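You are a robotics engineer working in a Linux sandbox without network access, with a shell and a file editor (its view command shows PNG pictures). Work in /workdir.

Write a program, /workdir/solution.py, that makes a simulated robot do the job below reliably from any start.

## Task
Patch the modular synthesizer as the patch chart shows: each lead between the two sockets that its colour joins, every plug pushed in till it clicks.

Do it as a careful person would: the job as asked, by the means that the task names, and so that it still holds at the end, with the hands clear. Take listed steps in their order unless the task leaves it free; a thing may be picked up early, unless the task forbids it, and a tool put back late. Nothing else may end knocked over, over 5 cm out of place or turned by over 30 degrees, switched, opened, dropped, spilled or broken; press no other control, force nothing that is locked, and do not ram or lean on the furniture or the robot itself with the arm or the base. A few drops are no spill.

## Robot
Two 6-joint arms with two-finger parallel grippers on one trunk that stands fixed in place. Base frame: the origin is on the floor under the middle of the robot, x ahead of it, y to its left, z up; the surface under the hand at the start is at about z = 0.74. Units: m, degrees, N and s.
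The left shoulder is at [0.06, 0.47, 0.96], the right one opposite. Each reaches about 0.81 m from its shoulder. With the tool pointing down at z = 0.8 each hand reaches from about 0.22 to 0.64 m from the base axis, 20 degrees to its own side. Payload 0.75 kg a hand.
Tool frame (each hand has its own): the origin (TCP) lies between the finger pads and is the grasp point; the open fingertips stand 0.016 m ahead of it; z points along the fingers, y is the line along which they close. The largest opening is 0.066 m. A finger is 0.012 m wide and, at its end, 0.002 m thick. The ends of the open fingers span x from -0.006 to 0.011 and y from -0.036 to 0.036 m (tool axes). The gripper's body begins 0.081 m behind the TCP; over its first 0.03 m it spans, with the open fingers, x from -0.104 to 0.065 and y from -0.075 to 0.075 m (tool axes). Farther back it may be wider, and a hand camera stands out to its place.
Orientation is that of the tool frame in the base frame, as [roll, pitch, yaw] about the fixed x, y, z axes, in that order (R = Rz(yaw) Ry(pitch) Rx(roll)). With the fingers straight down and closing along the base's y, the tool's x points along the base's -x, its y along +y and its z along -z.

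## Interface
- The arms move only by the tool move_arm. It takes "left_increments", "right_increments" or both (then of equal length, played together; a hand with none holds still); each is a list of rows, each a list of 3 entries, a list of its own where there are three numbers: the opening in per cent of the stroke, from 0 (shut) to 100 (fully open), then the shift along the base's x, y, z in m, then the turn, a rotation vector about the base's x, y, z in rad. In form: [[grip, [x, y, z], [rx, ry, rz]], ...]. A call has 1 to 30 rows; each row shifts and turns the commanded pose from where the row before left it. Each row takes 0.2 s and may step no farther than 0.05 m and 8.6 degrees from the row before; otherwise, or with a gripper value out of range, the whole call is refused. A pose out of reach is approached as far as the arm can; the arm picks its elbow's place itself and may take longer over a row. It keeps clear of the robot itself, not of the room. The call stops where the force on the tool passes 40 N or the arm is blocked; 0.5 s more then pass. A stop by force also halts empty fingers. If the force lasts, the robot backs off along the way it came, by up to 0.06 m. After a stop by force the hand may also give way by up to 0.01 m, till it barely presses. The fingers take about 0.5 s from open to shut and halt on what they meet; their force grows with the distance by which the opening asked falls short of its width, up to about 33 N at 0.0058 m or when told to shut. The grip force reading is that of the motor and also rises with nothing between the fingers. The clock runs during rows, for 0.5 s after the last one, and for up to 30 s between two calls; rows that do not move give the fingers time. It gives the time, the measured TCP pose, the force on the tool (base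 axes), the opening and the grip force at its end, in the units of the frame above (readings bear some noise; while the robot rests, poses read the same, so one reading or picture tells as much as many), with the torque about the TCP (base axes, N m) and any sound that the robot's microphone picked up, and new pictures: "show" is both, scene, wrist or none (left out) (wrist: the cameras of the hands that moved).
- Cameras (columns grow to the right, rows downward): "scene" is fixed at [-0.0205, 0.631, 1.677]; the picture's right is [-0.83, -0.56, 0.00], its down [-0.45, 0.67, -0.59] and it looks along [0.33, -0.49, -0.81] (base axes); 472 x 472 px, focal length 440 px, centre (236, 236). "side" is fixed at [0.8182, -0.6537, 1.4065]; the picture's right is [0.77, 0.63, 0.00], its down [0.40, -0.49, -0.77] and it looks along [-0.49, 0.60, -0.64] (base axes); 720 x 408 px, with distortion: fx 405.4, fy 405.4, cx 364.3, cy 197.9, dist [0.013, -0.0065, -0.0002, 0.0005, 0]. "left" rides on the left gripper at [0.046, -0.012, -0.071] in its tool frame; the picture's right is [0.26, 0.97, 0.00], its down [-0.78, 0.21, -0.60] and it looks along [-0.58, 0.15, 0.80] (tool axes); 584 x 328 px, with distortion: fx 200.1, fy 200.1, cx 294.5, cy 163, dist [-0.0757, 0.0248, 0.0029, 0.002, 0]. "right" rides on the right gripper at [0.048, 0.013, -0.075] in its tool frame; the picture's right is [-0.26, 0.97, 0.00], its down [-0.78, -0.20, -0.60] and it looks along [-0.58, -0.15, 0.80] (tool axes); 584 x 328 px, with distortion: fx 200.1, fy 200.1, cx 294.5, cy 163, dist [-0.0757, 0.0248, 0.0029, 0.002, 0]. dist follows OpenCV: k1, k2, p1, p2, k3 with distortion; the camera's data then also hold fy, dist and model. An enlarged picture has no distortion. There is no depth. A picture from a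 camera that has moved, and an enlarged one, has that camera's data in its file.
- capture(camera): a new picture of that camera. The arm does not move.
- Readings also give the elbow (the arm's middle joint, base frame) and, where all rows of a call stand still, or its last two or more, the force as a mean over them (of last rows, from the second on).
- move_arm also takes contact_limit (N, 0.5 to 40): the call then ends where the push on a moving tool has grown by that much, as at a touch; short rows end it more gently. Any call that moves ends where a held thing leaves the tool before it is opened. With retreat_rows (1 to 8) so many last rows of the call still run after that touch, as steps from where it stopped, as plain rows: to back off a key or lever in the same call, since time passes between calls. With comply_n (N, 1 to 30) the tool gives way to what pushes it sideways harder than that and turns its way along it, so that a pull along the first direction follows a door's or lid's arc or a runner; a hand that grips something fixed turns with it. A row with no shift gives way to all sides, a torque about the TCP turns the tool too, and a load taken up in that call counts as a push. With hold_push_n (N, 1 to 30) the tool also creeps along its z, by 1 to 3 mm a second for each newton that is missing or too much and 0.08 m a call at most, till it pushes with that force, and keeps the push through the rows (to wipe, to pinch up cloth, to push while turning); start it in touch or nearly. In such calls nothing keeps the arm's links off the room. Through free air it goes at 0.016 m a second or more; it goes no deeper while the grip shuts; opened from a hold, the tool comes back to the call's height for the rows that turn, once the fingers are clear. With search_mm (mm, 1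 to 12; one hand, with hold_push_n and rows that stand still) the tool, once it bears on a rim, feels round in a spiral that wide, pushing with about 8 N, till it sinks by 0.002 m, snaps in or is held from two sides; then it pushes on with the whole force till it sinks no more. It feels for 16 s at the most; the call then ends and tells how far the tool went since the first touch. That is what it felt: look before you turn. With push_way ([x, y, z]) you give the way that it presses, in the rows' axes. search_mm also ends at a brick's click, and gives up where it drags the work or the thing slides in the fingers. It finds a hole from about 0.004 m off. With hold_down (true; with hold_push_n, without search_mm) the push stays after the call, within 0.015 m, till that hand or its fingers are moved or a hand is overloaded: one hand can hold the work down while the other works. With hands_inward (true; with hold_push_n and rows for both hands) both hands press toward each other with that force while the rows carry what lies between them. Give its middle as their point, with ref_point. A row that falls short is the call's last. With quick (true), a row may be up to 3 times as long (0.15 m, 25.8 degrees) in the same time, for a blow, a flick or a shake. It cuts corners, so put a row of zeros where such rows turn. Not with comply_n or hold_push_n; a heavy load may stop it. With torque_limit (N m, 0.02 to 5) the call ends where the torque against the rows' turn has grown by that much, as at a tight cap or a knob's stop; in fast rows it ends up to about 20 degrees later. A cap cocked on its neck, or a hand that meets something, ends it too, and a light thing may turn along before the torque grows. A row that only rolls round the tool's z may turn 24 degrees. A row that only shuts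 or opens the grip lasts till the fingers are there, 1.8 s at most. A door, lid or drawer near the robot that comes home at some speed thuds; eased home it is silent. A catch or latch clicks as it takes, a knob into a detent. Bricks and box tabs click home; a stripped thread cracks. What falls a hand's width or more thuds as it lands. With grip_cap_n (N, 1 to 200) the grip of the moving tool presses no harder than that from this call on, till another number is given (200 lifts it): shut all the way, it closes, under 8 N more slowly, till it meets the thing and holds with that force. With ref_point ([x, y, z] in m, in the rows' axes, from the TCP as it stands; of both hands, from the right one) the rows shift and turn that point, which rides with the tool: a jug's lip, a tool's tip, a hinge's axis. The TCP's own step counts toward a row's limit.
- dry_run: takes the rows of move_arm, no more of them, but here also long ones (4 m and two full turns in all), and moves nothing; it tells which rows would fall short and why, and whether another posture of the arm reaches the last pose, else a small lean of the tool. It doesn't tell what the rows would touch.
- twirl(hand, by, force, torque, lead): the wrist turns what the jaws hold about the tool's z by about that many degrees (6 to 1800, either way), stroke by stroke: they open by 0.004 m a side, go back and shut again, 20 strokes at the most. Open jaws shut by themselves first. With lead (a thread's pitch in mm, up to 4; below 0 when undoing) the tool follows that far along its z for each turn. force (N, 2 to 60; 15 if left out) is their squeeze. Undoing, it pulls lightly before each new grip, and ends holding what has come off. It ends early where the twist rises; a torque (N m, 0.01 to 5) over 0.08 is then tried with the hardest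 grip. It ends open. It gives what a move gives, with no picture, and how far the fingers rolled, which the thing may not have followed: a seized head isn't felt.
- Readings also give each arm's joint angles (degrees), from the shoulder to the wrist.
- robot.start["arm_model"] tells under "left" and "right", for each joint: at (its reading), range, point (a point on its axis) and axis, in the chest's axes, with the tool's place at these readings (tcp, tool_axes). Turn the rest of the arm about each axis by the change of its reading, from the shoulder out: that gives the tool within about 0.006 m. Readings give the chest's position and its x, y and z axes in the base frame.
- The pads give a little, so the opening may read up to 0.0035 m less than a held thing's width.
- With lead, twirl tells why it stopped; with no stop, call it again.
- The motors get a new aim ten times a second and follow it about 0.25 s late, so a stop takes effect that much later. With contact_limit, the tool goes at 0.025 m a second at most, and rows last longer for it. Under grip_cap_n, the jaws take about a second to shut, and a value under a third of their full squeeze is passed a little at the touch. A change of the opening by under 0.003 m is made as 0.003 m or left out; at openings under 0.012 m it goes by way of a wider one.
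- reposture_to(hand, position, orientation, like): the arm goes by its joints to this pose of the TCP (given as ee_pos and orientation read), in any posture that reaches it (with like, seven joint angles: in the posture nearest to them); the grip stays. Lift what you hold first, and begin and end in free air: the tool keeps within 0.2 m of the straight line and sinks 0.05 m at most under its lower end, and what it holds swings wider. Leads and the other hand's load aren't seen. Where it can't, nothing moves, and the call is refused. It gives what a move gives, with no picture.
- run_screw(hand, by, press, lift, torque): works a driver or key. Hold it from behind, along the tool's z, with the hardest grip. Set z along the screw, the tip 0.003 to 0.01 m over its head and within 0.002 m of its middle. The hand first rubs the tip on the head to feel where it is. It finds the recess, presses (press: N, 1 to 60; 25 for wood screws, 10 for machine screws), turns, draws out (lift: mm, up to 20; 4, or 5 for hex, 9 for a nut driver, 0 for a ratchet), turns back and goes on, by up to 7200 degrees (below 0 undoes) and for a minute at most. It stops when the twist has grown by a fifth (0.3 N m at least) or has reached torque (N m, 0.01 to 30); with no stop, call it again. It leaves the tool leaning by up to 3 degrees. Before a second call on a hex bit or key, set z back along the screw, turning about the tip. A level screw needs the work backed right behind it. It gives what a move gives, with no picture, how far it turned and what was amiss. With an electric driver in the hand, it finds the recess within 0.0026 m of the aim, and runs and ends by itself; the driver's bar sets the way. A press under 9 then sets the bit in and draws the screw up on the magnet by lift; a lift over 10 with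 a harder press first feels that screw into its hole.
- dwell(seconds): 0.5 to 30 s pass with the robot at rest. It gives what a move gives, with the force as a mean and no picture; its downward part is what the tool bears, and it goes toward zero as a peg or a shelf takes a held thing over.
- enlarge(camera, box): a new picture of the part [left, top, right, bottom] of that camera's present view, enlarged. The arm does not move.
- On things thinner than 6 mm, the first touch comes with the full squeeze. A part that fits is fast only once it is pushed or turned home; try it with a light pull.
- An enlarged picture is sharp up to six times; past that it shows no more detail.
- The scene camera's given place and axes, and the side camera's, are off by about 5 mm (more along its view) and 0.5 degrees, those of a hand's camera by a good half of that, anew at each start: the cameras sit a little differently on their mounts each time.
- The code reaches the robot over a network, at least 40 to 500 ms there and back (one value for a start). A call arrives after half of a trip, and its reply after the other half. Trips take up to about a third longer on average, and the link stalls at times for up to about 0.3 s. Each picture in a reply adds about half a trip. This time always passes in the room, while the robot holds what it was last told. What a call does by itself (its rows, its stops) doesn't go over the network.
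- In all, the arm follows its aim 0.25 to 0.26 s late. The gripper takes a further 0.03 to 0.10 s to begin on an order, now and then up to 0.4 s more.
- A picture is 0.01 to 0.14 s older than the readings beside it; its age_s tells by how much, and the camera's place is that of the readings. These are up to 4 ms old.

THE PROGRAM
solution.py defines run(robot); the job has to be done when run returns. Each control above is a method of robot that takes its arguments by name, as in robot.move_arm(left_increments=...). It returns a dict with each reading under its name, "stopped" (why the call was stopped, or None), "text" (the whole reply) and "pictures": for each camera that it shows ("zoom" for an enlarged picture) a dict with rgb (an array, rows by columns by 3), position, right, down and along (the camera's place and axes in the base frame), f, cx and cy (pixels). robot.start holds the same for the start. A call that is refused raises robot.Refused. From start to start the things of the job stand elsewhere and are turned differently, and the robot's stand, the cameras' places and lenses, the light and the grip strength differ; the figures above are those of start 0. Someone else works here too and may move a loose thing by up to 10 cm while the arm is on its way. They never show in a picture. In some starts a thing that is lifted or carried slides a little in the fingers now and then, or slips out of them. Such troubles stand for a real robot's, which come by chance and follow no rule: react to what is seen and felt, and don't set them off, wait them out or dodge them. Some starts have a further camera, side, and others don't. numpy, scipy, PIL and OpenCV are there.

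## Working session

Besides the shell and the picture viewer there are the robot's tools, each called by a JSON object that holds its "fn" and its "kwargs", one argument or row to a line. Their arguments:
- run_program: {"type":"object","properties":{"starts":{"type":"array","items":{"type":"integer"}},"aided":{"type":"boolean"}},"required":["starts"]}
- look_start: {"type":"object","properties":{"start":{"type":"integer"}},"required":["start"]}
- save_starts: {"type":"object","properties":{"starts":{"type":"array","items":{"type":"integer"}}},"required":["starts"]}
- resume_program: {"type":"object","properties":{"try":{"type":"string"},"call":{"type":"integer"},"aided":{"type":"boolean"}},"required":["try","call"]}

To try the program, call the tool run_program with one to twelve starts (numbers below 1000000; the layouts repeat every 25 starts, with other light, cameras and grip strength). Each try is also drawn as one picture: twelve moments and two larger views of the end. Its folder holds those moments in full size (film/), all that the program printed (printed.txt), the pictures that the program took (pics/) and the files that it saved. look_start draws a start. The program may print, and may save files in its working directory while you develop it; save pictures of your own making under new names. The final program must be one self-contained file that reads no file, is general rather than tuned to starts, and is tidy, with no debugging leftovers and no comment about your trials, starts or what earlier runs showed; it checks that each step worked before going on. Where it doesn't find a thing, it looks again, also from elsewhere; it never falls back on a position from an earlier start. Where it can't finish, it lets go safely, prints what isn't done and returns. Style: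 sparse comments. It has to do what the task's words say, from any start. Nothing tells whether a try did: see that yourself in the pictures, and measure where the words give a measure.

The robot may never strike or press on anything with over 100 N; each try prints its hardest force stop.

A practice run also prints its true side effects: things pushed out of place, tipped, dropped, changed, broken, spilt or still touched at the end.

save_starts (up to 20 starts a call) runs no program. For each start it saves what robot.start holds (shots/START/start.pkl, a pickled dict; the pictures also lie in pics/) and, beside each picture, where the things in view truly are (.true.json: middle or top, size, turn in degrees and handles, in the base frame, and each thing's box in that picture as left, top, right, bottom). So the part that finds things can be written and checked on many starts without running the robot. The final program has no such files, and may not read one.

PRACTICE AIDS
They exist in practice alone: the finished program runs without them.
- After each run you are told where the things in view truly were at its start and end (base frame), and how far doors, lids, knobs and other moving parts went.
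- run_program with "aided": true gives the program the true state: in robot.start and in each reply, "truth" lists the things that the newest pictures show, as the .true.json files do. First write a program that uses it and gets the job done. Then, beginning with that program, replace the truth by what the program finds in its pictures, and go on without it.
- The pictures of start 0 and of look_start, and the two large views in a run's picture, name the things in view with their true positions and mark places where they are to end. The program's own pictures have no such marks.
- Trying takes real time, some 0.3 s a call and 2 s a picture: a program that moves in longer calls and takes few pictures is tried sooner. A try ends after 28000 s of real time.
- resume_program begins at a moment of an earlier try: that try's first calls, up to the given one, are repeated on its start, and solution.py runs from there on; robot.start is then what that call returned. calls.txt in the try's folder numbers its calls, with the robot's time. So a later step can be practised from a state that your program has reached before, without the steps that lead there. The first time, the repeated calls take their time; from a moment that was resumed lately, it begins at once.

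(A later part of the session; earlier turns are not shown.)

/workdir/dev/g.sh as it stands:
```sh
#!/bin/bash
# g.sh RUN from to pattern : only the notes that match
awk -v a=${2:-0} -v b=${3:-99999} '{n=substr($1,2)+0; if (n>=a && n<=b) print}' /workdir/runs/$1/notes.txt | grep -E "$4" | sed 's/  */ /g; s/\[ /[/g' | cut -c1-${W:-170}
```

```bash
cd /workdir; cat src/g_hand.py
```

```text
# ---------------------------------------------------------------- handling plugs

PAD = 0.0037
# Places along a plug where the fingers close on it.
PIN_GRIP, BARREL_GRIP, REAR_GRIP, BOOT_GRIP = 0.034, -0.004, -0.009, -0.029
# Ways to pick a plug up: the place along it and the fingers' opening.
BY_PIN, BY_BARREL, BY_BOOT = ([(PIN_GRIP, 0.022), (PIN_GRIP, 0.014)], [(REAR_GRIP, 0.027), (REAR_GRIP, 0.022)],
                              [(BOOT_GRIP, 0.027), (BOOT_GRIP, 0.02)])
# Ever wider searches for a held plug: their spread, their handicap, and the score that ends the searching.
SLIPS = [(np.full(5, 1.5), 0, np.inf), (np.full(5, 3.0), 0.1, 1.45), ([2.5, 2, 2.5, 2, 4.3], 0.15, np.inf)]
SURE_IN_HAND, WORST_PICK, MOST_PULL = 0.9, 6.5, 36


def grasp(angle, along, depth):
    """A plug's pose in the tool's frame: its angle to the fingers, where on it they close, and where in them it lies."""
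    return pose(vec(PAD, 0, depth)) @ ry(angle) @ pose(vec(0, 0, -along))


def grip_place(hold):
    return dot([PAD, 0, 0.008] - place(hold), axis(hold))


def grip_angle(hold):
    return np.arctan2(hold[0, 2], hold[2, 2])


def squared(hold):
    """A hold as the shut fingers make it: midway between them and parallel to them."""
    return pose(place(hold) * [1, 0, 1]) @ ry(grip_angle(hold))


def by_pin(hold):
    return grip_place(hold) > BARREL_END


def from_behind(hold):
    return 8 * DEG < grip_angle(hold) < 52 * DEG and grip_place(hold) < 0.008 and norm(np.cross(
        [PAD, 0, 0.006] - place(hold), axis(hold))) < 0.007


def fits(opening, hold):
    """Whether the fingers' opening is that of this grip."""
    if grip_place(hold) < -BARREL_END:
        return 0.0015 < opening < 0.009
    return 0.0024 < opening < 0.0065 if by_pin(hold) else 0.0115 < opening < 0.0155


def nearest_roll(plug, hold, tool):
    """The pose nearest to the tool's that holds the plug so."""
    tools = plug @ rz(np.linspace(-np.pi, np.pi, 1441)) @ inv(hold)
    return tools[norm(between(tool, tools)[:, 3:]).argmin()]


def posed(x):
    """A plug's pose from its place, heading and slope."""
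    return pose(x[..., :3]) @ rz(x[..., 3]) @ ry(np.pi / 2 + x[..., 4])


def dangling(tool, hold):
    """Soft cost of a hand's attitude: from behind, the cable has to hang away from the camera."""
    if from_behind(hold):
        return 5 * axis(tool, 1)[..., 2] ** 2 + 3 * over(-axis(tool, 0)[..., 2])
    return 2 * over(axis(tool)[..., 2] + 0.3)


class Handler(Finder):
    def ready_place(self, arm):
        """Where this arm passes a plug on: high enough for the cable to hang clear of the sockets."""
        return apply(self.panel, [[-0.1, 0.1 * arm.sign, 0.21]])[0]

    def stretch(self, arm, plugs):
        """How far poses of an arm's plug would overdraw its lead."""
        tether = self.other_end(arm)
        return 0 if tether is None else over(norm(boot(plugs) - tether) - LEASH)

    def clutter(self, view, plug):
        """Places around a plug where a cable or another plug lies."""
        points = place(plug) + vec(*np.mgrid[-0.06:0.06:0.0014, -0.06:0.06:0.0014], -0.004).reshape(-1, 3)
        points = points[rod_distance(points, *ends(plug)) < 0.022]
        points = points[sample(coloured(view), view.project(points)) > 0.5]
        return points[~hidden(view, points, plug, 0.002)]

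    def plan_pick(self, arm, plug, grips, clutter=np.zeros((0, 3))):
        against = self.standing(self.other(arm))

        def tools(x):
            return plug @ rz(x[..., 0]) @ inv(grasp(x[..., 1], x[..., 3], x[..., 2]))

        def cost(x, along, opening):
            tool = tools(x)
            q, before = arm.solve(tool), arm.solve(tool @ pose(-0.045 * Z))
            gap = self.clearance(self.body(arm, q, opening), against)
            local = abs(apply(inv(tool), clutter) - [PAD, 0, 0])
            caught = ((local[..., 0] < 0.008) & (local[..., 1] < opening / 2 + 0.004)).sum(-1)
            return (arm.awkward(q) + 30 * arm.strain(before) + 2000 * over(-gap) + 8 * axis(tool, 1)[..., 2] ** 2
                    + 0.5 * (x[..., 1] + 80 * DEG) ** 2 + 300 * over(x[..., 2] - 0.012) + 30 * abs(x[..., 2] - 0.004)
                    + 0.1 * ((x[..., 3] - along) / 0.004) ** 4 + np.minimum(0.06 * caught, 1.5 + 0.01 * caught))

        options = []
        for (along, opening), penalty in zip(grips, (0, 0.3, 1.5, 1.8)):
            if not options or min(options)[0] > penalty + 0.3:
                best, value = minimise(lambda x: cost(x, along, opening), [0, -75 * DEG, 0.009, along],
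                                       [np.pi, 50 * DEG, 0.005, 0.004], size=200, first=1000)
                options.append((value + penalty, opening, best))
        value, opening, best = min(options)
        note('   pick plan', arm.side, best[:2] / DEG, best[2:] * 1000, opening, value, len(clutter), arm.solve(tools(best)) / DEG) #dev
        return value, tools(best), opening

    def pick(self, arm, plug, grips):
        value, tool, opening = self.plan_pick(arm, plug, grips)
        for _ in range(3):
            if value > WORST_PICK:
                raise Failed('the %s plug cannot be reached' % self.colour)
            arm.grip = 0.045
            self.travel(arm, arm.solve(tool @ pose(-0.045 * Z)))
            view = self.zoom(arm, ends(plug), 0.025)
            plug, score = self.locate(view, self.colour, place(plug))
            if score < 0.7:
                raise Failed('the %s plug is not where it was' % self.colour)
            plug = self.raised(view, plug)
            value, tool, opening = self.plan_pick(arm, plug, grips, self.clutter(view, plug))
            note('close', place(plug) * 1000, self.table * 1000, axis(plug), score, 'plan', value, opening * 1000) #dev
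            miss = between(arm.tool, tool @ pose(-0.045 * Z))
            if value < WORST_PICK and norm(miss[:3]) < 0.035 and norm(miss[3:]) < 25 * DEG:
                break
        else:
            raise Failed('no steady view of the %s plug' % self.colour)
        arm.grip = opening
        self.glide(arm, tool @ pose(-0.016 * Z))
        self.settle(arm, tool @ pose(-0.014 * Z), 0.0035)
        self.glide(arm, tool @ pose(0.001 * Z), 0.04)
        if arm.wrench[2] > 14:
            note('LEANS', arm.wrench[:3]) #dev
            self.relax(arm)
        self.take(arm, plug)
        self.hints[self.colour] = [hint for hint in self.hints[self.colour] if norm(hint - place(plug)) > 0.02] or [place(plug)]
        self.glide(arm, pose(0.05 * Z) @ arm.tool)

    def take(self, arm, plug):
        hold = inv(arm.tool) @ plug
        self.set_grip(arm, 0)
        note('gripped', arm.side, arm.opening * 1000, place(hold) * 1000) #dev
        if not fits(arm.opening, hold):
            self.let_go(arm)
            raise Failed('the %s hand missed the plug' % arm.side)
        arm.hold = squared(hold)

    def let_go(self, arm):
        arm.hold = None
        self.set_grip(arm, 0.026)
        self.glide(arm, arm.tool @ pose(-0.05 * Z))

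    def inspect(self, arm, also=np.zeros((0, 3))):
        """Measures where the plug lies in the fingers."""
        arm.unsure = True
        if not fits(arm.opening, arm.hold):
            raise Failed('the %s hand has lost its grip on the plug' % arm.side)
        model = slipped(arm.tool @ squared(arm.hold), grip_place(arm.hold))
        points = np.vstack([ends(arm.tool @ arm.hold), apply(arm.tool, [[-0.02, 0, 0.01], [0.02, 0, 0.01]]), also])
        for margin in (0.018, 0.04):
            view, best = self.zoom(arm, points, margin), -np.inf
            for spread, handicap, enough in SLIPS:
                plug, score = fit_plug(view, self.colour, model, spread, True)
                if score - handicap > best:
                    best, hold = score - handicap, inv(arm.tool) @ plug
                if best > enough:
                    break
            note('in hand', arm.side, place(hold) * 1000, float(grip_angle(hold) / DEG), 'along', grip_place(hold) * 1000, 'score', best, arm.opening * 1000) #dev
            if best > SURE_IN_HAND and fits(arm.opening, hold):
                arm.hold, arm.unsure = hold, False
                return view
        raise Failed('the plug was not seen in the %s hand' % arm.side)

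    def plan_carry(self, arm, home, slope=0.0, more=lambda plugs, body: 0):
        """Joint angles that bring the held plug's boot near a place; more adds to the cost of a pose."""
        against = self.standing(self.other(arm))

        def joints(x):
            return arm.solve(posed(x) @ rz(x[..., 5]) @ inv(arm.hold))

        def cost(x):
            q = joints(x)
            body = self.body(arm, q, hold=arm.hold)
            return (arm.awkward(q) + 200 * over(0.04 - self.clearance(body, against)) + 40 * over(0.02 - self.headroom(body))
                    + dangling(arm.forward(q), arm.hold) + 0.2 * x[..., 3] ** 2 + (x[..., 4] - slope) ** 2
                    + 60 * norm((boot(posed(x)) - home) * [1, 1, 2]) ** 2 + 60 * self.stretch(arm, posed(x)) + more(posed(x), body))

        best, value = minimise(cost, np.r_[home, 0, slope, 0], [0.08, 0.1, 0.06, 1.5, 0.6, np.pi], size=150, first=800)
        note('carry', arm.side, home * 1000, (boot(posed(best)) - home) * 1000, best[3:] / DEG, value, joints(best) / DEG) #dev
        return joints(best)

    def clear_place(self, arm, view):
        """Bare table beside the synthesizer, within a lead's reach of where its plugs are passed on."""
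        points = vec(*np.mgrid[0.33:0.6:0.003, -0.7:0.7:0.003], self.table + 0.004)
        others = np.max([colour_map(view, colour) for colour in COLOURS if colour != self.colour], 0)
        litter = blur(sample(others, view.project(points)) + 0.02 * ~view.shows(points), 9)
        way = (points - self.ready_place(arm))[..., :2]
        cost = (30 * litter + 100 * (norm(way) - 0.3) ** 2 + 30 * (points[..., 0] - 0.43) ** 2 + 10 * (arm.sign * way[..., 1] < 0)
                + 40 * over(0.12 - np.minimum(self.case_distance(points), self.chart_distance(points))))
        note('clear place', points.reshape(-1, 3)[cost.argmin()] * 1000, cost.min(), litter.ravel()[cost.argmin()] * 30) #dev
        return points.reshape(-1, 3)[cost.argmin()]

    def lay_out(self, arm, view):
        """Lowers the loose plug of a hanging lead onto a clear place."""
        self.hints[self.colour] = [self.clear_place(arm, view)]
        self.travel(arm, self.plan_carry(arm, self.hints[self.colour][0] + (HANGING - 0.01) * Z, -60 * DEG))

    def hoist(self, arm):
        """Lifts the whole lead off the table, out from under other things."""
        plug = arm.tool @ arm.hold
        middle = boot(plug) - 0.12 * axis(plug)
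        self.travel(arm, self.plan_carry(arm, np.r_[max(middle[0], 0.38), middle[1], self.table + HANGING + 0.04], -70 * DEG), 0.09)
        snap(self, place(arm.tool) - 0.3 * Z, 0.45) #dev
        self.inspect(arm)

    def hooked(self, plugs):
        """A plug whose cable runs straight to a foot of the synthesizer, and where it comes out from under the case."""
        feet = apply(self.panel, FEET)
        gaps = np.array([rod_distance(feet, boot(plug), boot(plug) - 0.22 * axis(plug)) for plug in plugs])
        which, foot = np.unravel_index(gaps.argmin(), gaps.shape)
        note('feet', gaps.min(1) * 1000) #dev
        return (plugs[which], feet[foot] + 0.03 * unit(boot(plugs[which]) - feet[foot])) if gaps.min() < 0.05 else None

    def unhook(self, arm, edge, view):
        """Draws a lead out from round a foot: a slow pull raises that corner of the case till the other plug passes."""
        against, outward = self.standing(self.other(arm)), unit((edge - arm.shoulder) * [1, 1, 0])
        low, high = edge + 0.18 * Z - 0.035 * outward, edge + 0.6 * Z + 0.01 * outward

        def joints(x, count):
            share = np.linspace(0, 1, count)
            return arm.solve(pose(np.linspace(low, high, count)) @ rz(x[..., :1] + x[..., 1:2] * share)
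                             @ ry(x[..., 2:3] + x[..., 3:] * share) @ pose(-BOOT_END * Z) @ inv(arm.hold))

        def cost(x):
            q = joints(x, 6)
            gap = self.clearance(self.body(arm, q[..., 0, :], hold=arm.hold), against)
            backward = over(np.diff(q[..., 1:3], axis=-2) + 3 * DEG).sum((-1, -2))
            tilts = (x[..., 2] ** 2 + (x[..., 2] + x[..., 3]) ** 2)
            return (arm.awkward(q).mean(-1) + 200 * over(0.04 - gap) + 10 * backward + 2 * tilts + 0.3 * x[..., 1] ** 2
                    + 2 * (over(65 * DEG - q[..., 2]) ** 2).sum(-1) + 5 * over(abs(np.diff(q, axis=-2)) - 0.5).sum((-1, -2)))

        best, value = minimise(cost, np.zeros(4), [np.pi, 0.5, 0.6, 0.6], size=150, first=800)
        path = joints(best, 48)
        note('pull plan', best / DEG, value, path[[0, 16, 32, 47]] / DEG) #dev
        self.travel(arm, path[0], 0.06)
        steps, arm.unsure = list(np.diff(path - sag(path), axis=0)), True
        while steps and norm(arm.wrench[:3]) < MOST_PULL and arm.joints[2] > 20 * DEG:
            if boot(arm.tool @ arm.hold)[2] > self.table + HANGING and norm(arm.wrench[:3]) < 15:
                self.lay_out(arm, view)
                return self.put_down(arm)
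            # Under load the elbow lifts alone, since the shoulder's friction would set off a stop by force.
            step = steps.pop(0) if norm(arm.wrench[:3]) < 20 else np.array([0, 0, -1.2 * DEG, 0, 0, 0])
            self.drive(arm, arm.command + np.outer([0.5, 1], step))
            note('PULL', place(arm.tool) * 1000, arm.wrench[:3], arm.opening * 1000, len(steps), ((arm.command - arm.reading + sag(arm.joints)) / DEG).round(1)) #dev
        self.relax(arm)
        raise Failed('the lead is caught under the synthesizer')

    def put_down(self, arm):
        """Lays the plug on the table, where a hand can get at its pin."""
        home = np.array([0.44, place(self.panel)[1] + 0.32 * arm.sign, self.table + BARREL_RADIUS])
        tether, against = self.other_end(arm), self.standing(self.other(arm))
        if tether is None and self.hints[self.colour]:
            tether = self.hints[self.colour][-1]
        others = [hint for colour in COLOURS if colour not in (self.colour, *self.seated.values()) for hint in self.hints[colour]]

        def tools(x):
            return posed(x) @ rz(x[..., 5]) @ inv(arm.hold)

        def cost(x):
            q, plug = arm.solve(tools(x)), ends(posed(x))
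            gap = self.clearance(self.body(arm, q, 0.026, arm.hold), against)
            out = arm.awkward(q) + 2000 * over(0.002 - gap) + 100 * (x[..., 2] - self.table) + 10 * norm(x[..., :3] - home) ** 2
            out += 60 * (over([0.025, 0.08] - self.case_distance(plug)) + over([0.28, 0.33] - plug[..., 0])).max(-1)
            out += sum(20 * over(0.08 - norm(plug - hint).min(-1)) for hint in others)
            out += 0.15 * x[..., 3] ** 2 + 2 * axis(tools(x), 1)[..., 2] ** 2
            return out if tether is None else out + 100 * over(norm(plug[..., 0, :] - tether) - LEASH)

        best, value = minimise(cost, np.r_[home + [0, -0.25 * arm.sign, 0.02], 0, 0.4, 0], [0.15, 0.42, 0.025, 2, 0.7, np.pi],
                               rounds=20, first=3000)
        note('put down', arm.side, best[:3] * 1000, best[3:] / DEG, value) #dev
        self.travel(arm, arm.solve(pose(0.1 * Z) @ tools(best)))
        self.glide(arm, tools(best), 0.06)
        self.hints[self.colour].append(best[:3])
        self.let_go(arm)

    def plan_handover(self, giver, hold):
        taker, home = self.other(giver), self.ready_place(giver)

        def joints(x):
            tools = (giver, posed(x) @ rz(x[..., 5]) @ inv(giver.hold)), (taker, posed(x) @ rz(x[..., 6]) @ inv(hold))
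            return [arm.solve(tool @ pose(-back * Z)) for arm, tool in tools for back in (0, 0.045)]

        def cost(x):
            give, after, take, before = joints(x)
            a, b = self.body(giver, give, 0.022), self.body(taker, take, 0.032)
            eye = place(taker.forward(before) @ taker.mount)
            sight = np.linspace(eye, x[..., :3], 6, axis=-2)[..., :5, :], np.full(5, 0.008)
            out = giver.awkward(give) + taker.awkward(take) + 30 * taker.strain(before) + 10 * giver.strain(after)
            out += 200 * (over(0.03 - self.clearance(a)) + over(0.03 - self.clearance(b)) + over(0.012 - apart(a, b)))
            out += 40 * (over(0.028 - np.minimum(apart(bulk(a), b), apart(a, bulk(b)))) + over(-apart(sight, a)))
            out += 40 * (over(0.02 - np.minimum(self.headroom(a), self.headroom(b))) + self.stretch(giver, posed(x)))
            out += dangling(giver.forward(give), giver.hold) + dangling(taker.forward(take), hold)
            out += 0.3 * x[..., 3] ** 2 + 2 * (x[..., 4] - 0.35) ** 2 + 30 * norm((x[..., :3] - home) * [1, 1, 2]) ** 2
            # So that the turn toward the socket leaves the cable on the giver's side.
            return out + from_behind(hold) * over(-taker.sign * take[..., 5])

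        best, value = minimise(cost, np.r_[home, 0, 0.35, 0, np.pi],
                               [0.06, 0.08, 0.04, 1, 0.4, np.pi, 0.5 if from_behind(hold) else np.pi], rounds=18, size=150, first=1000)
        note('handover plan', (best[:3] - home) * 1000, best[3:] / DEG, value, joints(best)[0] / DEG, joints(best)[2] / DEG) #dev
        return value, joints(best)

    def hand_over(self, giver, hold):
        taker = self.other(giver)
        value, (give, _, take, before) = self.plan_handover(giver, hold)
        if value > 2.5:
            giver.unsure = True
            raise Failed('the plug cannot be passed on as the %s hand holds it' % giver.side)
        if apart(self.body(giver, give, hold=giver.hold), self.standing(taker)) < 0.03:
            self.park(taker)
        planned = giver.hold
        self.travel(giver, give)
        self.inspect(giver)
        if norm(ends(giver.hold) - ends(planned)).max() > 0.012:
            return
        taker.grip = 0.04
        self.travel(taker, before)
        plug = giver.tool @ giver.hold
        seen, score = fit_plug(self.zoom(taker, ends(plug), 0.02), self.colour, near(plug), [0.005, 0.005, 0.005, 0.08, 0.08], True)
        note('taker sees', between(plug, seen)[:3] * 1000, between(plug, seen)[3:] / DEG, score) #dev
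        if score > SURE_IN_HAND:
            plug = seen
        else:
            self.inspect(giver)
            plug = giver.tool @ giver.hold
        tool = nearest_roll(plug, hold, taker.forward(take))
        taker.grip = 0.03
        self.glide(taker, tool @ pose(-0.025 * Z))
        self.glide(taker, tool, 0.05)
        self.settle(taker, tool, 0.0025)
        snap(self, place(plug) - 0.1 * Z, 0.35) #dev
        self.take(taker, plug)
        self.let_go(giver)
        self.inspect(taker)
```

```bash
cd /workdir; cat src/h_job.py
```

```text
# ---------------------------------------------------------------- the job

# Rising pushes on a plug, with the fingers on its barrel and behind it.
BARREL_FORCES, SHOULDER_FORCES = (7, 12, 17, 20, 23, 25), (6, 14, 20, 25, 29, 32)
MOST_TROUBLES, MOST_TIME = 6, 2400


def shoulder_hold(angle):
    """The fingers shut on the boot, their tips against the back of the barrel."""
    return pose([0.0075, 0, 0.0163]) @ ry(angle) @ pose(0.0183 * Z)


def behind_hold(angle):
    return grasp(angle, BARREL_GRIP, 0.004)


def backed(tool, height):
    """A pose on the way between a socket and the free space over the cables."""
    return pose(0.45 * height * Z) @ tool @ pose(-0.6 * height * Z)


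def depth(key):
    """Sockets that are far from the robot and from the panel's sides come first, so that no hand reaches over plugs."""
    return SOCKETS[key][0] - 0.8 * abs(SOCKETS[key][1])


class Job(Handler):
    def __init__(self, robot):
        super().__init__(robot)
        self.patch, self.mate_sought, self.tugged, self.troubles, self.snags = {}, False, False, 0, 0
        # The sockets whose plugs have not clicked, with the further pushes that they got, and how often each was drawn out.
        self.unclicked, self.pinches = {}, {}

    def plan_insert(self, arm, key, holds=behind_hold):
        """Cost, tool's pose and grip angle for a plug that is home; holds gives the grip for an angle."""
        ring = place(self.seat(key)) - BARREL_END * Z
        others = np.array([place(self.seat(each)) + z * Z for each in self.seated if each != key for z in (0, 0.02, 0.04)] + [Z]) - ring

        def tools(x):
            return self.seat(key) @ rz(x[..., 0]) @ inv(holds(x[..., 1]))

        def cost(x):
            tool = tools(x)
            q, before = arm.solve(tool), arm.solve(backed(tool, 0.19))
            gap = self.clearance(self.body(arm, q, 0.024), without=key)
            sight = unit(place(tool @ arm.mount) + 0.044 * Z - ring)[..., None, :]
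            blocked = over(0.018 - np.where(dot(others, sight) > 0, norm(np.cross(others, sight)), 1)).max(-1)
            spare = arm.strain(arm.solve(tools(x - [0, 5 * DEG])))
            return (arm.awkward(q) + arm.awkward(before) + 8 * spare + 300 * over(0.004 - gap) + 40 * blocked
                    + 8 * (x[..., 1] - 25 * DEG) ** 2 + 30 * over(abs(x[..., 1] - 30 * DEG) - 13 * DEG))

        best, value = minimise(cost, [0, 33 * DEG], [np.pi, 15 * DEG], rounds=8, size=100, first=500)
        note('insert plan', arm.side, key, best / DEG, value, arm.solve(tools(best)) / DEG) #dev
        return value, tools(best), grip_angle(holds(best[1]))

    def stand_by(self, arm, key, tool):
        """Brings the second plug of a lead within its reach of the socket, out of the other hand's way."""
        other, socket = self.other(arm), boot(self.seat(key))
        bodies = [self.body(other, other.solve(backed(tool, height)), 0.03, other.hold) for height in (0, 0.1, 0.19)]
        self.travel(arm, self.plan_carry(arm, socket + [-0.04, 0.2 * arm.sign, 0.15], more=lambda plugs, body: (
            sum(100 * over(0.05 - apart(body, each)) for each in bodies)
            + 60 * over(norm(boot(plugs) - socket) - LEASH + 0.02))))

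    def line_up(self, arm, key):
        """The tool's pose with its plug home in the socket, from a picture of both; also the ring's pose and the picture."""
        ring = self.panel @ pose(SOCKETS[key])
        view = self.inspect(arm, [place(ring)])
        if not from_behind(arm.hold):
            raise Failed('the plug has slipped in the fingers')
        seen, share = centre_ring(view, ring, arm.tool @ arm.hold)
        note('ring', place(inv(ring) @ seen) * 1000, share, 'tip', apply(inv(seen), ends(arm.tool @ arm.hold))[1] * 1000) #dev
        ring = seen if share > 0.3 else ring
        return nearest_roll(ring @ pose(BARREL_END * Z) @ ry(np.pi), arm.hold, arm.tool), ring, view

    def press(self, arm, home, force, sway, advance=0.003):
        """Pushes straight down, or pulls, while rocking the plug, so that no side load jams it; gives the way left to home."""
        height = place(arm.tool - home)[2] - advance * np.sign(force)
        joints, farther = (arm.solve(pose((height - step * np.sign(force)) * Z) @ home) for step in (0, 0.004))
        friction = 0.8 * PLAY * np.sign(farther - joints) * [0, 1, 1, 0, 0, 0]
        turn, radius = np.arange(12) * np.pi / 4, sway * np.array([0.4, 0.8, 1, 1, 1, 1, 0.8, 0.6, 0.5, 0.4, 0.2, 0])
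        commands = joints - arm.offset - sag(joints) + friction + arm.yielding(
            joints, vec(radius * np.cos(turn), radius * np.sin(turn), -force, 0, 0, 0))
        commands += np.outer(over(1 - np.arange(1, 13) / 3), arm.command - commands[-1])
        self.drive(arm, commands)
        note('press', force, (place(arm.tool) - place(home)) * 1000, arm.wrench[:3], self.clicks) #dev
        return place(arm.tool - home)[2]

    def lower(self, arm, home, aside, height):
        """Sets the tip of the pin to a height over its ring."""
        self.glide(arm, pose(aside + (PIN_LENGTH + 0.006) * Z) @ home, 0.04)
        self.settle(arm, pose(aside + (PIN_LENGTH + 0.005) * Z) @ home, 0.0018)
        self.glide(arm, pose(aside + (PIN_LENGTH + height) * Z) @ home, 0.02)

    def within_room(self, arm, tools, shifts):
        """Joint angles for poses that are shifted aside as far as the knobs and the other plugs allow."""
        joints = arm.solve(pose(np.linspace(0, 1, 9)[:, None, None] * shifts) @ tools)
        free = self.clearance(self.body(arm, joints, hold=arm.hold), self.standing(self.other(arm))) > 0.002
        return joints[free[1:].cumprod(0).sum(0), np.arange(len(shifts))]

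    def circle(self, arm, goal, turns, radius):
        """Goes to a pose in circles, so that cables slip off the barrel's shoulder and are not dragged down to the ring."""
        turn = np.arange(1, 12 * turns + 4) / 12
        tools = arm.tool @ nudge(np.minimum(turn / max(turns - 1, 0.25), 1)[:, None] * between(arm.tool, goal))
        radii = radius * np.minimum(3 * np.minimum(turn, turn[-1] - turn), 1)
        path = self.within_room(arm, tools, radii[:, None] * vec(np.cos(2 * np.pi * turn), np.sin(2 * np.pi * turn), 0))
        self.follow(arm, path, 0.055)

    def sweep(self, arm, home, across, offset, stroke):
        """Shoves a cable off the ring with the pin, lest the barrel pinch it."""
        note('sweep', across, offset * 1000, stroke * 1000) #dev
        end = arm.forward(self.within_room(arm, pose((PIN_LENGTH + 0.006) * Z) @ home, stroke * across[None])[0])
        self.lower(arm, home, (offset - 0.0075) * across, 0.001)
        self.glide(arm, pose(-0.005 * Z) @ end, 0.02)

    def enter(self, arm, key, home):
        """Sets the pin into the socket; gives the tool's pose with the plug home."""
        error, strokes, turns = np.zeros(3), [0.03, 0.02], 5
        for _ in range(7):
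            self.circle(arm, pose((PIN_LENGTH + 0.014) * Z) @ home, turns, 0.012)
            if self.pinches.get(key) and turns > 3:
                self.circle(arm, pose((PIN_LENGTH + 0.009) * Z) @ home, 2, 0.014 + 0.01 * self.pinches[key])
            home, ring, view = self.line_up(arm, key)
            above = pose((PIN_LENGTH + 0.014) * Z - error) @ home
            if norm(ends(arm.tool @ arm.hold) - ends(above @ arm.hold)).max() > 0.007:
                self.glide(arm, above, 0.04)
                home, ring, view = self.line_up(arm, key)
            home = pose(-error) @ home
            cable = cable_on(view, ring, arm.tool @ arm.hold)
            if cable and strokes:
                self.sweep(arm, home, *cable, strokes.pop())
            else:
                self.lower(arm, home, 0, -0.003)
                left = place(arm.tool - home)[2]
                note('down', (place(arm.tool) - place(home)) * 1000, arm.wrench[:3]) #dev
                for _ in range(3):
                    before, left = left, self.press(arm, home, 2.5, 2, 0.004)
                    if left < PIN_LENGTH - 0.006:
                        return home
                    if before - left < 0.001:
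                        break
                error = self.stalled(arm, key)
            self.glide(arm, pose(0.05 * Z) @ arm.tool)
            home, turns = self.line_up(arm, key)[0], 3
        raise Failed('the pin did not find its socket')

    def stalled(self, arm, key):
        """The error in the place of a tip that rests on the ring, which tells its distance better than a picture does."""
        self.relax(arm)
        _, ring, view = self.line_up(arm, key)
        sight = ends(arm.tool @ arm.hold)[1] + PIN_RADIUS * Z - place(view.pose)
        error = sight * ((place(ring) + PIN_RADIUS * Z - place(view.pose))[2] / sight[2] - 1)
        note('stalled', error * 1000) #dev
        return error * (norm(error) < 0.004)

    def withdraw(self, arm):
        self.let_go(arm)
        self.glide(arm, backed(arm.tool, 0.14))

    def draw_out(self, arm, home):
        force, left = 5, place(arm.tool - home)[2]
        for _ in range(16):
            before, left = left, self.press(arm, home, -force, 4)
            if left > PIN_LENGTH + 0.002:
                return self.glide(arm, backed(arm.tool, 0.1))
            force = min(force + 5, 28) if left - before < 0.003 else max(force - 8, 5)
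        self.relax(arm)
        self.withdraw(arm)
        raise Failed('the plug is stuck')

    def push_home(self, arm, key, home, forces):
        clicks, left, rebound = self.clicks, np.inf, 0
        try:
            for force in forces + 3 * forces[-1:]:
                before, left = left, self.press(arm, home, force, 4)
                if self.clicks > clicks or left < -0.005 or force == forces[-1] and before - left < 0.0007:
                    break
            self.relax(arm)
            rebound = place(arm.tool - home)[2] - left
            note('rebound', rebound * 1000, force) #dev
        finally:
            # A plug that clicks on a pinched cable springs out again.
            if self.clicks > clicks and (rebound < 0.0018 or self.pinches.get(key, 0) > 1):
                del self.unclicked[key]
            self.withdraw(arm)
        snap(self, place(self.panel) + [-0.05, 0, 0.05], 0.3) #dev

    def approach(self, arm, tool):
        """Goes to the free space over a socket; false if the synthesizer turns out to have moved."""
        above = arm.solve(backed(tool, 0.145))
        if self.panel_moved(arm, self.view(arm, self.travel(arm, above, show='wrist'))):
            return False
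        if abs(above - arm.joints).max() > 0.1:
            self.travel(arm, above)
        return True

    def insert(self, arm, key):
        tool = self.plan_insert(arm, key, lambda _: arm.hold)[1]
        if self.other(arm).hold is None:
            self.park(self.other(arm))
        else:
            self.stand_by(self.other(arm), key, tool)
        if not self.approach(arm, tool):
            return
        self.inspect(arm)
        if from_behind(arm.hold):
            checkpoint(self) #dev
            home = self.enter(arm, key, nearest_roll(self.seat(key), arm.hold, tool))
            self.seated[key], self.unclicked[key] = self.colour, 0
            self.push_home(arm, key, home, BARREL_FORCES)

    def standing_plug(self, arm, key):
        """The picture's score for a plug in a socket, how far it stands out, and whether the ring looks bare."""
        view = self.zoom(arm, ends(self.seat(key)), 0.025)
        seat = match_face(view, self.panel, self.face, 0.008, 0)[0] @ inv(self.panel) @ self.seat(key)
        plug, score = fit_plug(view, self.seated[key], near(seat @ pose(-0.008 * Z)), [0.0005, 0.0005, 0.03, 0.02, 0.02], True)
        bare = (norm(find_rings(view, self.panel @ pose(SOCKETS[key]), (0.02, 0.02))) < 0.003).any()
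        note('stands', key, place(inv(seat) @ plug) * 1000, score, bare) #dev
        return score, place(plug - seat)[2], bare

    def unseat(self, key):
        self.hints[self.seated.pop(key)].append(place(self.seat(key)))
        self.unclicked.pop(key, None)

    def mend(self, key):
        """Pushes on the back of a plug that has not clicked; if that was in vain before, draws it out to begin anew."""
        holds = behind_hold if self.unclicked[key] else shoulder_hold
        plans = [(self.plan_insert(arm, key, holds), arm) for arm in self.arms if arm.hold is None]
        (_, home, _), arm = min(plans, key=lambda plan: plan[0][0])
        if self.other(arm).hold is None:
            self.park(self.other(arm))
        arm.grip = 0.03
        if not self.approach(arm, home):
            return
        self.glide(arm, backed(home, 0.055))
        score, height, bare = self.standing_plug(arm, key)
        height = np.clip(height, 0, PIN_LENGTH) if score > 0.9 else 0.004
        if score > 0.9 or not bare:
            on_plug = pose((height + 0.003 * (holds is shoulder_hold)) * Z) @ home
            self.glide(arm, on_plug, 0.04)
            self.settle(arm, on_plug, 0.0015)
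            self.set_grip(arm, 0)
            note('on plug', arm.opening * 1000) #dev
        if not 0.004 < arm.opening < 0.02:
            self.unseat(key)
            raise Failed('the plug does not stand in its socket')
        if holds is shoulder_hold:
            self.unclicked[key] += 1
            return self.push_home(arm, key, home, SHOULDER_FORCES)
        hold = inv(arm.tool) @ pose(height * Z) @ self.seat(key)
        self.draw_out(arm, pose(-height * Z) @ arm.tool)
        self.unseat(key)
        arm.hold, self.pinches[key] = squared(hold), self.pinches.get(key, 0) + 1
        raise Failed('the plug did not click')

    def choose(self, keys, handy):
        """The plan, arm and socket to go on with; handy is the arm that can get the plug soonest."""
        plans = [(self.plan_insert(arm, key), arm, key) for key in keys for arm in self.arms]
        return min(plans, key=lambda plan: plan[0][0] + (plan[1] is not handy) - 5 * depth(plan[2]))

    def fetch(self, arms, keys, views):
        """Picks up a loose plug: by its pin for the other arm, by its barrel if it has to come back to this one."""
        plugs, view = self.find(arms, views)
        hook = self.hooked(plugs) if self.other_end() is None and not self.tugged else None
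        choices = [(self.plan_pick(arm, plug, BY_BOOT if hook else BY_PIN + BY_BARREL, self.clutter(view, plug))[0]
                    + norm(place(plug) - arm.shoulder), arm, plug) for arm in arms for plug in (hook[:1] if hook else plugs)]
        _, arm, plug = min(choices, key=lambda choice: choice[0])
        if self.other(arm).hold is None:
            self.park(self.other(arm))
        if hook:
            self.tugged = True
            self.pick(arm, plug, BY_BOOT)
            self.unhook(arm, hook[1], view)
            return self.panel_moved(arm, self.look(arm, place(self.panel), 0.26))
        passed_on = self.choose(keys, self.other(arm))[1] is not arm
        self.pick(arm, plug, BY_PIN + BY_BARREL if passed_on != (self.troubles % 3 == 2) else BY_BARREL + BY_PIN)
        self.inspect(arm)
        if self.other_end(arm) is None:
            self.mate_sought = False
            self.hoist(arm)
            self.lay_out(arm, view)
        else:
            self.travel(arm, self.plan_carry(arm, np.r_[boot(arm.tool @ arm.hold)[:2], self.table + 0.22]), 0.1)
            self.inspect(arm)

    def step(self, keys):
        """Takes the lead in work one move nearer to its open sockets."""
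        holders = sorted((arm for arm in self.arms if arm.hold is not None), key=lambda arm: not from_behind(arm.hold))
        if not holders:
            return self.fetch(self.arms, keys, 14)
        holder, other = holders[0], self.other(holders[0])
        if from_behind(holder.hold):
            values = {key: self.plan_insert(holder, key, lambda _: holder.hold)[0] for key in keys}
            key = min(keys, key=lambda key: values[key] - 5 * depth(key))
            if values[key] < 4:
                # The second plug is picked up before the first goes in and drags it out of reach.
                handy = any(other.sign * (hint - place(self.panel))[1] > 0 for hint in self.hints[self.colour])
                if len(keys) > 1 and other.hold is None and handy and not self.mate_sought:
                    self.mate_sought = True
                    return self.fetch([other], [each for each in keys if each != key], 6)
                return self.insert(holder, key)
        (_, _, angle), arm, _ = self.choose(keys, other if by_pin(holder.hold) else holder)
        if other.hold is not None:
            self.put_down(other)
        elif arm is other and by_pin(holder.hold):
            self.hand_over(holder, behind_hold(angle))
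        elif arm is holder and not by_pin(holder.hold):
            self.hand_over(holder, grasp(-80 * DEG, PIN_GRIP + 0.001, 0.008))
        else:
            self.put_down(holder)

    def slip_out(self, arm):
        """Draws an empty hand sideways out of a cable's loop: first away from the lead in work, next time the other way."""
        side, lead = unit(axis(arm.tool, 1) * [1, 1, 0]), np.mean([place(self.seat(key)) for key in self.patch[self.colour]], 0)
        side *= np.sign(dot(side, place(arm.tool) - lead)) * (-1) ** self.snags
        self.snags += 1
        slack = pose(-np.clip(self.clearance(self.standing(arm)) - 0.02, 0, 0.03) * Z) @ arm.tool
        note('SLIP OUT', side) #dev
        self.glide(arm, slack, 0.05)
        self.glide(arm, arm.forward(self.within_room(arm, slack, 0.11 * side[None])[0]), 0.05)

    def recover(self, start_over):
        """Gets the hands out of contact, and empties those whose grip is in doubt."""
        self.call('dwell', seconds=0.5)
        for arm in self.arms:
            held_down, arm.held_down = arm.held_down, False
            with suppress(Unreachable):
                if held_down and arm.hold is None and self.headroom(self.standing(arm)) < 0.03:
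                    self.slip_out(arm)
            if arm.hold is not None and arm.opening < 0.0015:
                arm.hold = None
                self.hints[self.colour].append(place(arm.tool))
            if arm.hold is None and arm.grip < 0.01:
                self.set_grip(arm, 0.026)
            with suppress(Unreachable):
                if self.clearance(self.standing(arm)) < 0.02:
                    self.glide(arm, pose(0.04 * Z) @ arm.tool)
            with suppress(Unreachable):
                if min(self.clearance(self.standing(arm)) - 0.02, self.headroom(self.standing(arm))) < 0:
                    self.glide(arm, backed(arm.tool, 0.09), 0.05)
        for arm in self.arms:
            if arm.hold is not None and (start_over or arm.unsure):
                self.put_down(arm)

    def patch_lead(self, colour):
        self.colour, self.mate_sought, self.tugged, self.troubles, pending = colour, False, False, 0, False
        for _ in range(24):
            if self.time > MOST_TIME:
                raise GiveUp('it takes too long')
            keys = [key for key in self.patch[colour] if key not in self.seated]
            loose = [key for key in self.patch[colour] if key in self.unclicked]
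            try:
                if pending:
                    self.recover(self.troubles % 3 == 0)
                    pending = False
                if self.troubles >= MOST_TROUBLES or not keys + loose:
                    break
                checkpoint(self) #dev
                self.mend(loose[0]) if loose else self.step(keys)
            except Failed as trouble:
                print('%s lead: %s' % (colour, trouble))
                note('TROUBLE', trouble) #dev
                snap(self, place(self.panel), 0.5) #dev
                self.troubles, self.tugged, pending = self.troubles + 1, False, True
                if self.troubles > MOST_TROUBLES + 1:
                    break
        self.empty_hands()

    def empty_hands(self):
        for arm in self.arms:
            if arm.hold is not None:
                try:
                    self.put_down(arm)
                except Failed:
                    arm.hold = None
                    self.set_grip(arm, 0.026)

    def review(self):
        """Looks whether each plug still stands home in its socket."""
        sightings = {key: [] for key in self.seated}
        for arm in self.arms:
            self.park(self.other(arm))
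            arm.grip, point = STROKE, apply(self.panel, [[-0.02, 0.05 * arm.sign, 0.02]])[0]
            for swing, tilt in ((0, 40), (-25, 25)):
                azimuth = np.arctan2(*(point - arm.shoulder)[1::-1]) + swing * DEG * arm.sign
                self.panel_moved(arm, self.look(arm, point, 0.25, azimuth=azimuth, tilt=tilt * DEG), 0.007)
                for key, seen in sightings.items():
                    if SOCKETS[key][1] * arm.sign > -0.01:
                        seen.append(self.standing_plug(arm, key))
        for key, seen in sightings.items():
            if max(seen)[0] < 0.9 and any(bare for _, _, bare in seen):
                self.unseat(key)
            elif any(score > 1.1 and height > 0.0026 for score, height, _ in seen):
                self.unclicked.setdefault(key, 0)

    def missing(self):
        return [colour for colour, keys in self.patch.items() if any(key not in self.seated or key in self.unclicked for key in keys)]

    def work(self):
        for _ in range(3):
            try:
                self.calibrate()
                self.patch = self.read_chart()
                break
            except Failed as trouble:
                print('Looking again: %s.' % trouble)
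                note('TROUBLE', trouble) #dev
        for _ in range(3):
            for colour in sorted(self.missing(), key=lambda colour: sorted(-depth(key) for key in self.patch[colour])):
                self.patch_lead(colour)
            self.review()
            if not self.missing():
                break

    def finish(self):
        self.empty_hands()
        for arm in self.arms:
            self.park(arm)


def run(robot):
    job = Job(robot)
    for stage in (job.work, job.finish):
        try:
            stage()
        except (Failed, GiveUp) as trouble:
            print('Stopped: %s.' % trouble)
    missing = job.missing() if job.patch else list(COLOURS)
    print('Not patched: %s.' % ', '.join(missing) if missing else 'All leads are patched.')
```

```bash
cd /workdir/dev; for s in 6 7 31 82; do echo "== $s"; ./g.sh 031_start$s 0 9999 'PULL' | awk '{print}' | sed -n '1~4p' | cut -c1-110; ./g.sh 031_start$s 0 9999 'face|END|TROUBLE|put down'; done; cat x14.py; cat x16.py
```

```text
== 6
[39 126s] PULL [413.11 -107.14 923.73] [4.1 2.7 -3.6] 6.50 46 [-0.3 -0.7 0.4 0.4 0.5 0.6]
[43 132s] PULL [414.41 -106.58 944.83] [4.6 1.1 -12.2] 6.50 42 [0. -2. -0. 1.1 0.6 0.4]
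[47 137s] PULL [416.06 -104.02 974.61] [4.5 0.3 -13.3] 6.50 38 [-0.1 -2. -0.8 1.2 1.1 0.3]
[51 142s] PULL [418.29 -100.87 1000.86] [1.6 0.6 -16.8] 6.50 34 [-0. -2.5 -1.3 1.8 1.1 0.4]
[55 147s] PULL [422.72 -97.22 1027.59] [0.3 0.1 -21.1] 6.50 30 [-0. -3. -1.7 2. 1.3 0.4]
[59 152s] PULL [430.76 -90.99 1046.05] [0.6 0.8 -24.6] 6.50 29 [-0.2 -3.5 -2.6 2.4 1.5 0.5]
[63 157s] PULL [440.82 -85.53 1072.42] [-1.4 -1.9 -25.7] 6.50 29 [-0.1 -3.3 -2.9 3.1 1.7 0.4]
[67 162s] PULL [450.89 -81.59 1102.58] [-2.1 -0.9 -23.5] 6.50 29 [-0. -3.2 -2.9 3. 1.6 0.3]
[71 168s] PULL [457.67 -78.33 1133.4 ] [-1.9 -1.9 -23.6] 6.50 29 [0. -3. -2.9 3.2 1.6 0.2]
[75 172s] PULL [464.81 -77.81 1162.08] [4.6 1. -23.4] 6.50 28 [0.3 -3.7 -3. 2.6 1.2 0.9]
[79 178s] PULL [466.85 -76.2 1189.4 ] [-0.2 -1.1 -26.3] 6.50 28 [0.3 -3.6 -3.6 3. 1.2 0.5]
[83 186s] put down right [464.11 -247.73 749.37] [5.67 0.57 -1.76] 0.98
[88 202s] face None 44.50 1.9930379
[89 204s] face 0.24 43.90 2.027072
[90 204s] END {'blue synt0': [449, -243, 748], 'blue synt1': [489, -261, 748], 'modular s': [506, 100, 771]} [504.37 97.18 800.99]
== 7
[39 118s] PULL [530.22 -261.65 922.33] [6.9 -0.3 -10.7] 6.70 46 [0.2 -1.5 -0. 0.4 0.7 0.6]
[43 122s] PULL [532.46 -260.82 943.25] [9.2 0.2 -20.2] 6.70 42 [0.4 -2.7 -0.3 1.2 1.2 0.5]
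[47 126s] PULL [542.54 -256.37 963.26] [1.9 0.1 -16.4] 6.70 41 [-0. -2.7 -1.4 1.1 1.6 0.4]
[51 130s] PULL [545.01 -254.67 999.66] [3.4 -0.1 -19.3] 6.70 37 [0.1 -2.5 -1.5 1.5 1.4 0.4]
[55 134s] PULL [549. -253.74 1037.01] [1.3 -0.8 -17.2] 6.70 33 [0.1 -2.4 -1.6 1.3 1.2 0.4]
[59 138s] PULL [553.87 -250.83 1063.89] [-0.9 -0.3 -20.4] 6.70 30 [0.1 -2.8 -1.9 2. 1.2 0.3]
[63 142s] PULL [561.7 -247.78 1081.59] [-1.1 -1.2 -26.7] 6.70 29 [-0. -3.3 -2.9 2.7 1.8 0.2]
[67 146s] PULL [569.5 -245.32 1108.09] [-2.5 -0.8 -25.1] 6.70 29 [-0.1 -3.2 -3.4 3.1 1.9 0.1]
[71 150s] PULL [575.73 -243.3 1140.45] [-2.4 -0.6 -24.6] 6.70 29 [-0.2 -3.1 -3.4 3. 1.6 0.2]
[75 153s] PULL [579.84 -243.01 1179.75] [-2.8 0.3 -20.7] 6.70 29 [-0.3 -3. -2.5 2.6 1.1 0.1]
[79 157s] PULL [580.42 -241.52 1206.64] [-4.5 -0.3 -23.2] 6.90 29 [-0.3 -2.9 -3.1 3.2 1.2 0.2]
[83 165s] put down right [560.02 -395.49 748.18] [-7.86 0.76 -1.99] 1.13
[88 178s] face None 11.79 1.8228116
[89 179s] face 0.24 11.36 1.843551
[91 179s] END {'red synth0': [515, -367, 748], 'red synth1': [568, -393, 749], 'red synth2': [515, -367, 748], 'red synth3': [568, -393, 749]} [505.92 -48.34 799.78]
== 31
[37 123s] PULL [414.14 -107.94 928.14] [4.9 2.8 -7.4] 6.70 46 [-0.2 -1.2 0.3 0.6 0.7 0.2]
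[41 128s] PULL [415.63 -106.71 951.5 ] [6. 2.6 -15. ] 6.70 42 [-0. -2.4 0.1 1.4 0.7 0.3]
[45 133s] PULL [416.8 -104.56 984.14] [3.7 1.5 -15. ] 6.70 38 [-0. -2.2 -0.7 1.3 0.9 0.8]
[49 138s] PULL [418.96 -102.31 1014.48] [2.4 1.4 -15. ] 6.70 34 [-0. -2.3 -1.4 1.2 0.9 0.9]
[53 143s] PULL [421.15 -98.13 1033.39] [1.2 0. -22.3] 6.70 30 [-0.1 -3.5 -1.9 2.3 1.2 0.7]
[57 148s] PULL [430.37 -91.86 1057.37] [-2.9 -2.1 -24.1] 6.70 30 [-0.2 -3.2 -2.5 3. 1.4 0.1]
[61 153s] PULL [441.79 -87.47 1083.34] [-3.4 -2. -23.7] 6.70 30 [-0.1 -3.1 -2.9 3. 1.7 0.5]
[65 158s] PULL [450.79 -83.74 1118.44] [-2.6 -2.1 -20.3] 6.70 30 [0. -2.9 -2.5 2.9 1.3 0.4]
[69 163s] PULL [456. -81.8 1158.31] [0.8 -0.7 -13.9] 6.70 30 [0.1 -2.6 -1.9 2.2 0.5 0.4]
[73 168s] PULL [453.63 -85.18 1207.83] [0.2 -1. -12.3] 6.70 28 [0.2 -1.4 -1.8 1.3 0.6 0.5]
[77 173s] PULL [442.08 -90.3 1263.46] [0.5 0.9 -4. ] 6.70 24 [0.3 -0.6 -1.1 0.3 -0.1 0.7]
[79 179s] put down right [471. -224.25 749.19] [5.28 0.04 -1.1 ] 0.95
[84 194s] face None 35.87 1.8532661
[85 195s] face 0.24 36.15 1.8978755
[87 195s] END {'blue synt0': [452, -301, 748], 'blue synt1': [496, -229, 748], 'blue synt2': [452, -301, 748], 'blue synt3': [496, -229, 748]} [500.28 96.67 800.94]
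== 82
[39 121s] PULL [530.96 -264.65 922.56] [7.1 0. -11.3] 6.30 46 [0.3 -1.6 0.4 0.6 0.9 0.3]
[43 125s] PULL [531.53 -262.62 938.48] [1.2 0.8 -16.4] 6.30 43 [0.2 -2.4 -1.3 1. 1.4 0.2]
[47 129s] PULL [538.72 -258.71 966.8 ] [0.6 0.1 -17.2] 6.30 40 [-0. -2.7 -1.2 1.2 1.6 0.5]
[51 133s] PULL [542.23 -256.18 1002.79] [4.6 0.8 -17.6] 6.30 36 [-0.1 -2.7 -1.4 1. 1.4 0.8]
[55 137s] PULL [545.23 -255.9 1041.17] [0.9 0.5 -15.6] 6.30 32 [0.1 -2.2 -1.7 1.3 1.3 0.7]
[59 141s] PULL [551.22 -252.78 1062.98] [5.3 0.2 -22.3] 6.30 28 [0. -3.5 -1.7 1.9 1.5 0.4]
[63 145s] PULL [559.7 -249.16 1084.19] [-2.9 0.6 -24.6] 6.40 28 [-0.2 -3.3 -2.7 2.7 2.1 0.3]
[67 150s] PULL [567.88 -247.32 1111.78] [-3.3 -0.4 -25.8] 6.40 28 [-0.2 -3.3 -3. 3.1 2. 0.3]
[71 154s] PULL [573.22 -246.01 1143.72] [-3.1 -1. -24.7] 6.40 28 [-0.3 -3.1 -3.3 2.8 1.4 0.5]
[75 158s] PULL [579.61 -245.99 1176.52] [5.8 0.6 -21.1] 6.40 27 [-0.2 -3.9 -2.6 2.4 1.1 0.6]
[79 162s] PULL [580.11 -243.6 1203.21] [-0.2 0.4 -25.4] 6.40 27 [-0.3 -3.8 -3.2 3.1 1.2 0.4]
[83 170s] put down right [546.8 -375.46 749.25] [-8.26 0.03 -4.39] 1.10
[88 183s] face None 8.93 1.7699586
[89 184s] face 0.24 9.05 1.9060564
[91 184s] END {'red synth0': [508, -349, 748], 'red synth1': [558, -377, 749], 'red synth2': [508, -349, 748], 'red synth3': [558, -377, 749]} [503.21 -49.64 800.99]
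def experiment(robot):
    real_run(robot); print('time',robot.time); note('DONE')
    p=robot.capture(camera='side' if 'side' in _CAMS else 'scene')
def experiment(robot):
    start=int(os.getcwd().split('start')[-1]); lay=start%25; var=start//25
    J=Job(robot); J.calibrate(); J.patch=J.read_chart()
    J.colour={4:'orange',6:'blue',7:'red'}[lay]
    def spy(self):
        out={}
        for cam in ('scene','side'):
            if cam in _CAMS and len(out)<3:
                for t in robot.capture(camera=cam)['truth']:
                    p=np.round(np.array(t.get('centre',[0,0,0]))*1000).astype(int).tolist()
                    if 'amplifier' in t['name'] or t['name']=='modular synthesizer' or J.colour+' synthesizer plug' in t['name'] and p[2]<900: out[t['name'][:9]+str(len(out))*('plug' in t['name'])]=p
        return out
    Job.spy=spy
    note('BEGIN',J.spy(),place(J.panel)*1000)
    for k in range(2):
        try:
            J.tugged=False; J.fetch(J.arms,J.patch[J.colour],14); note('END',J.spy(),place(J.panel)*1000); snap(J,place(J.panel),0.5); break
        except Failed as e:
            note('TROUBLE',e,J.spy()); snap(J,place(J.panel),0.4)
            if 'missed' not in str(e): break
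            J.recover(False)
```

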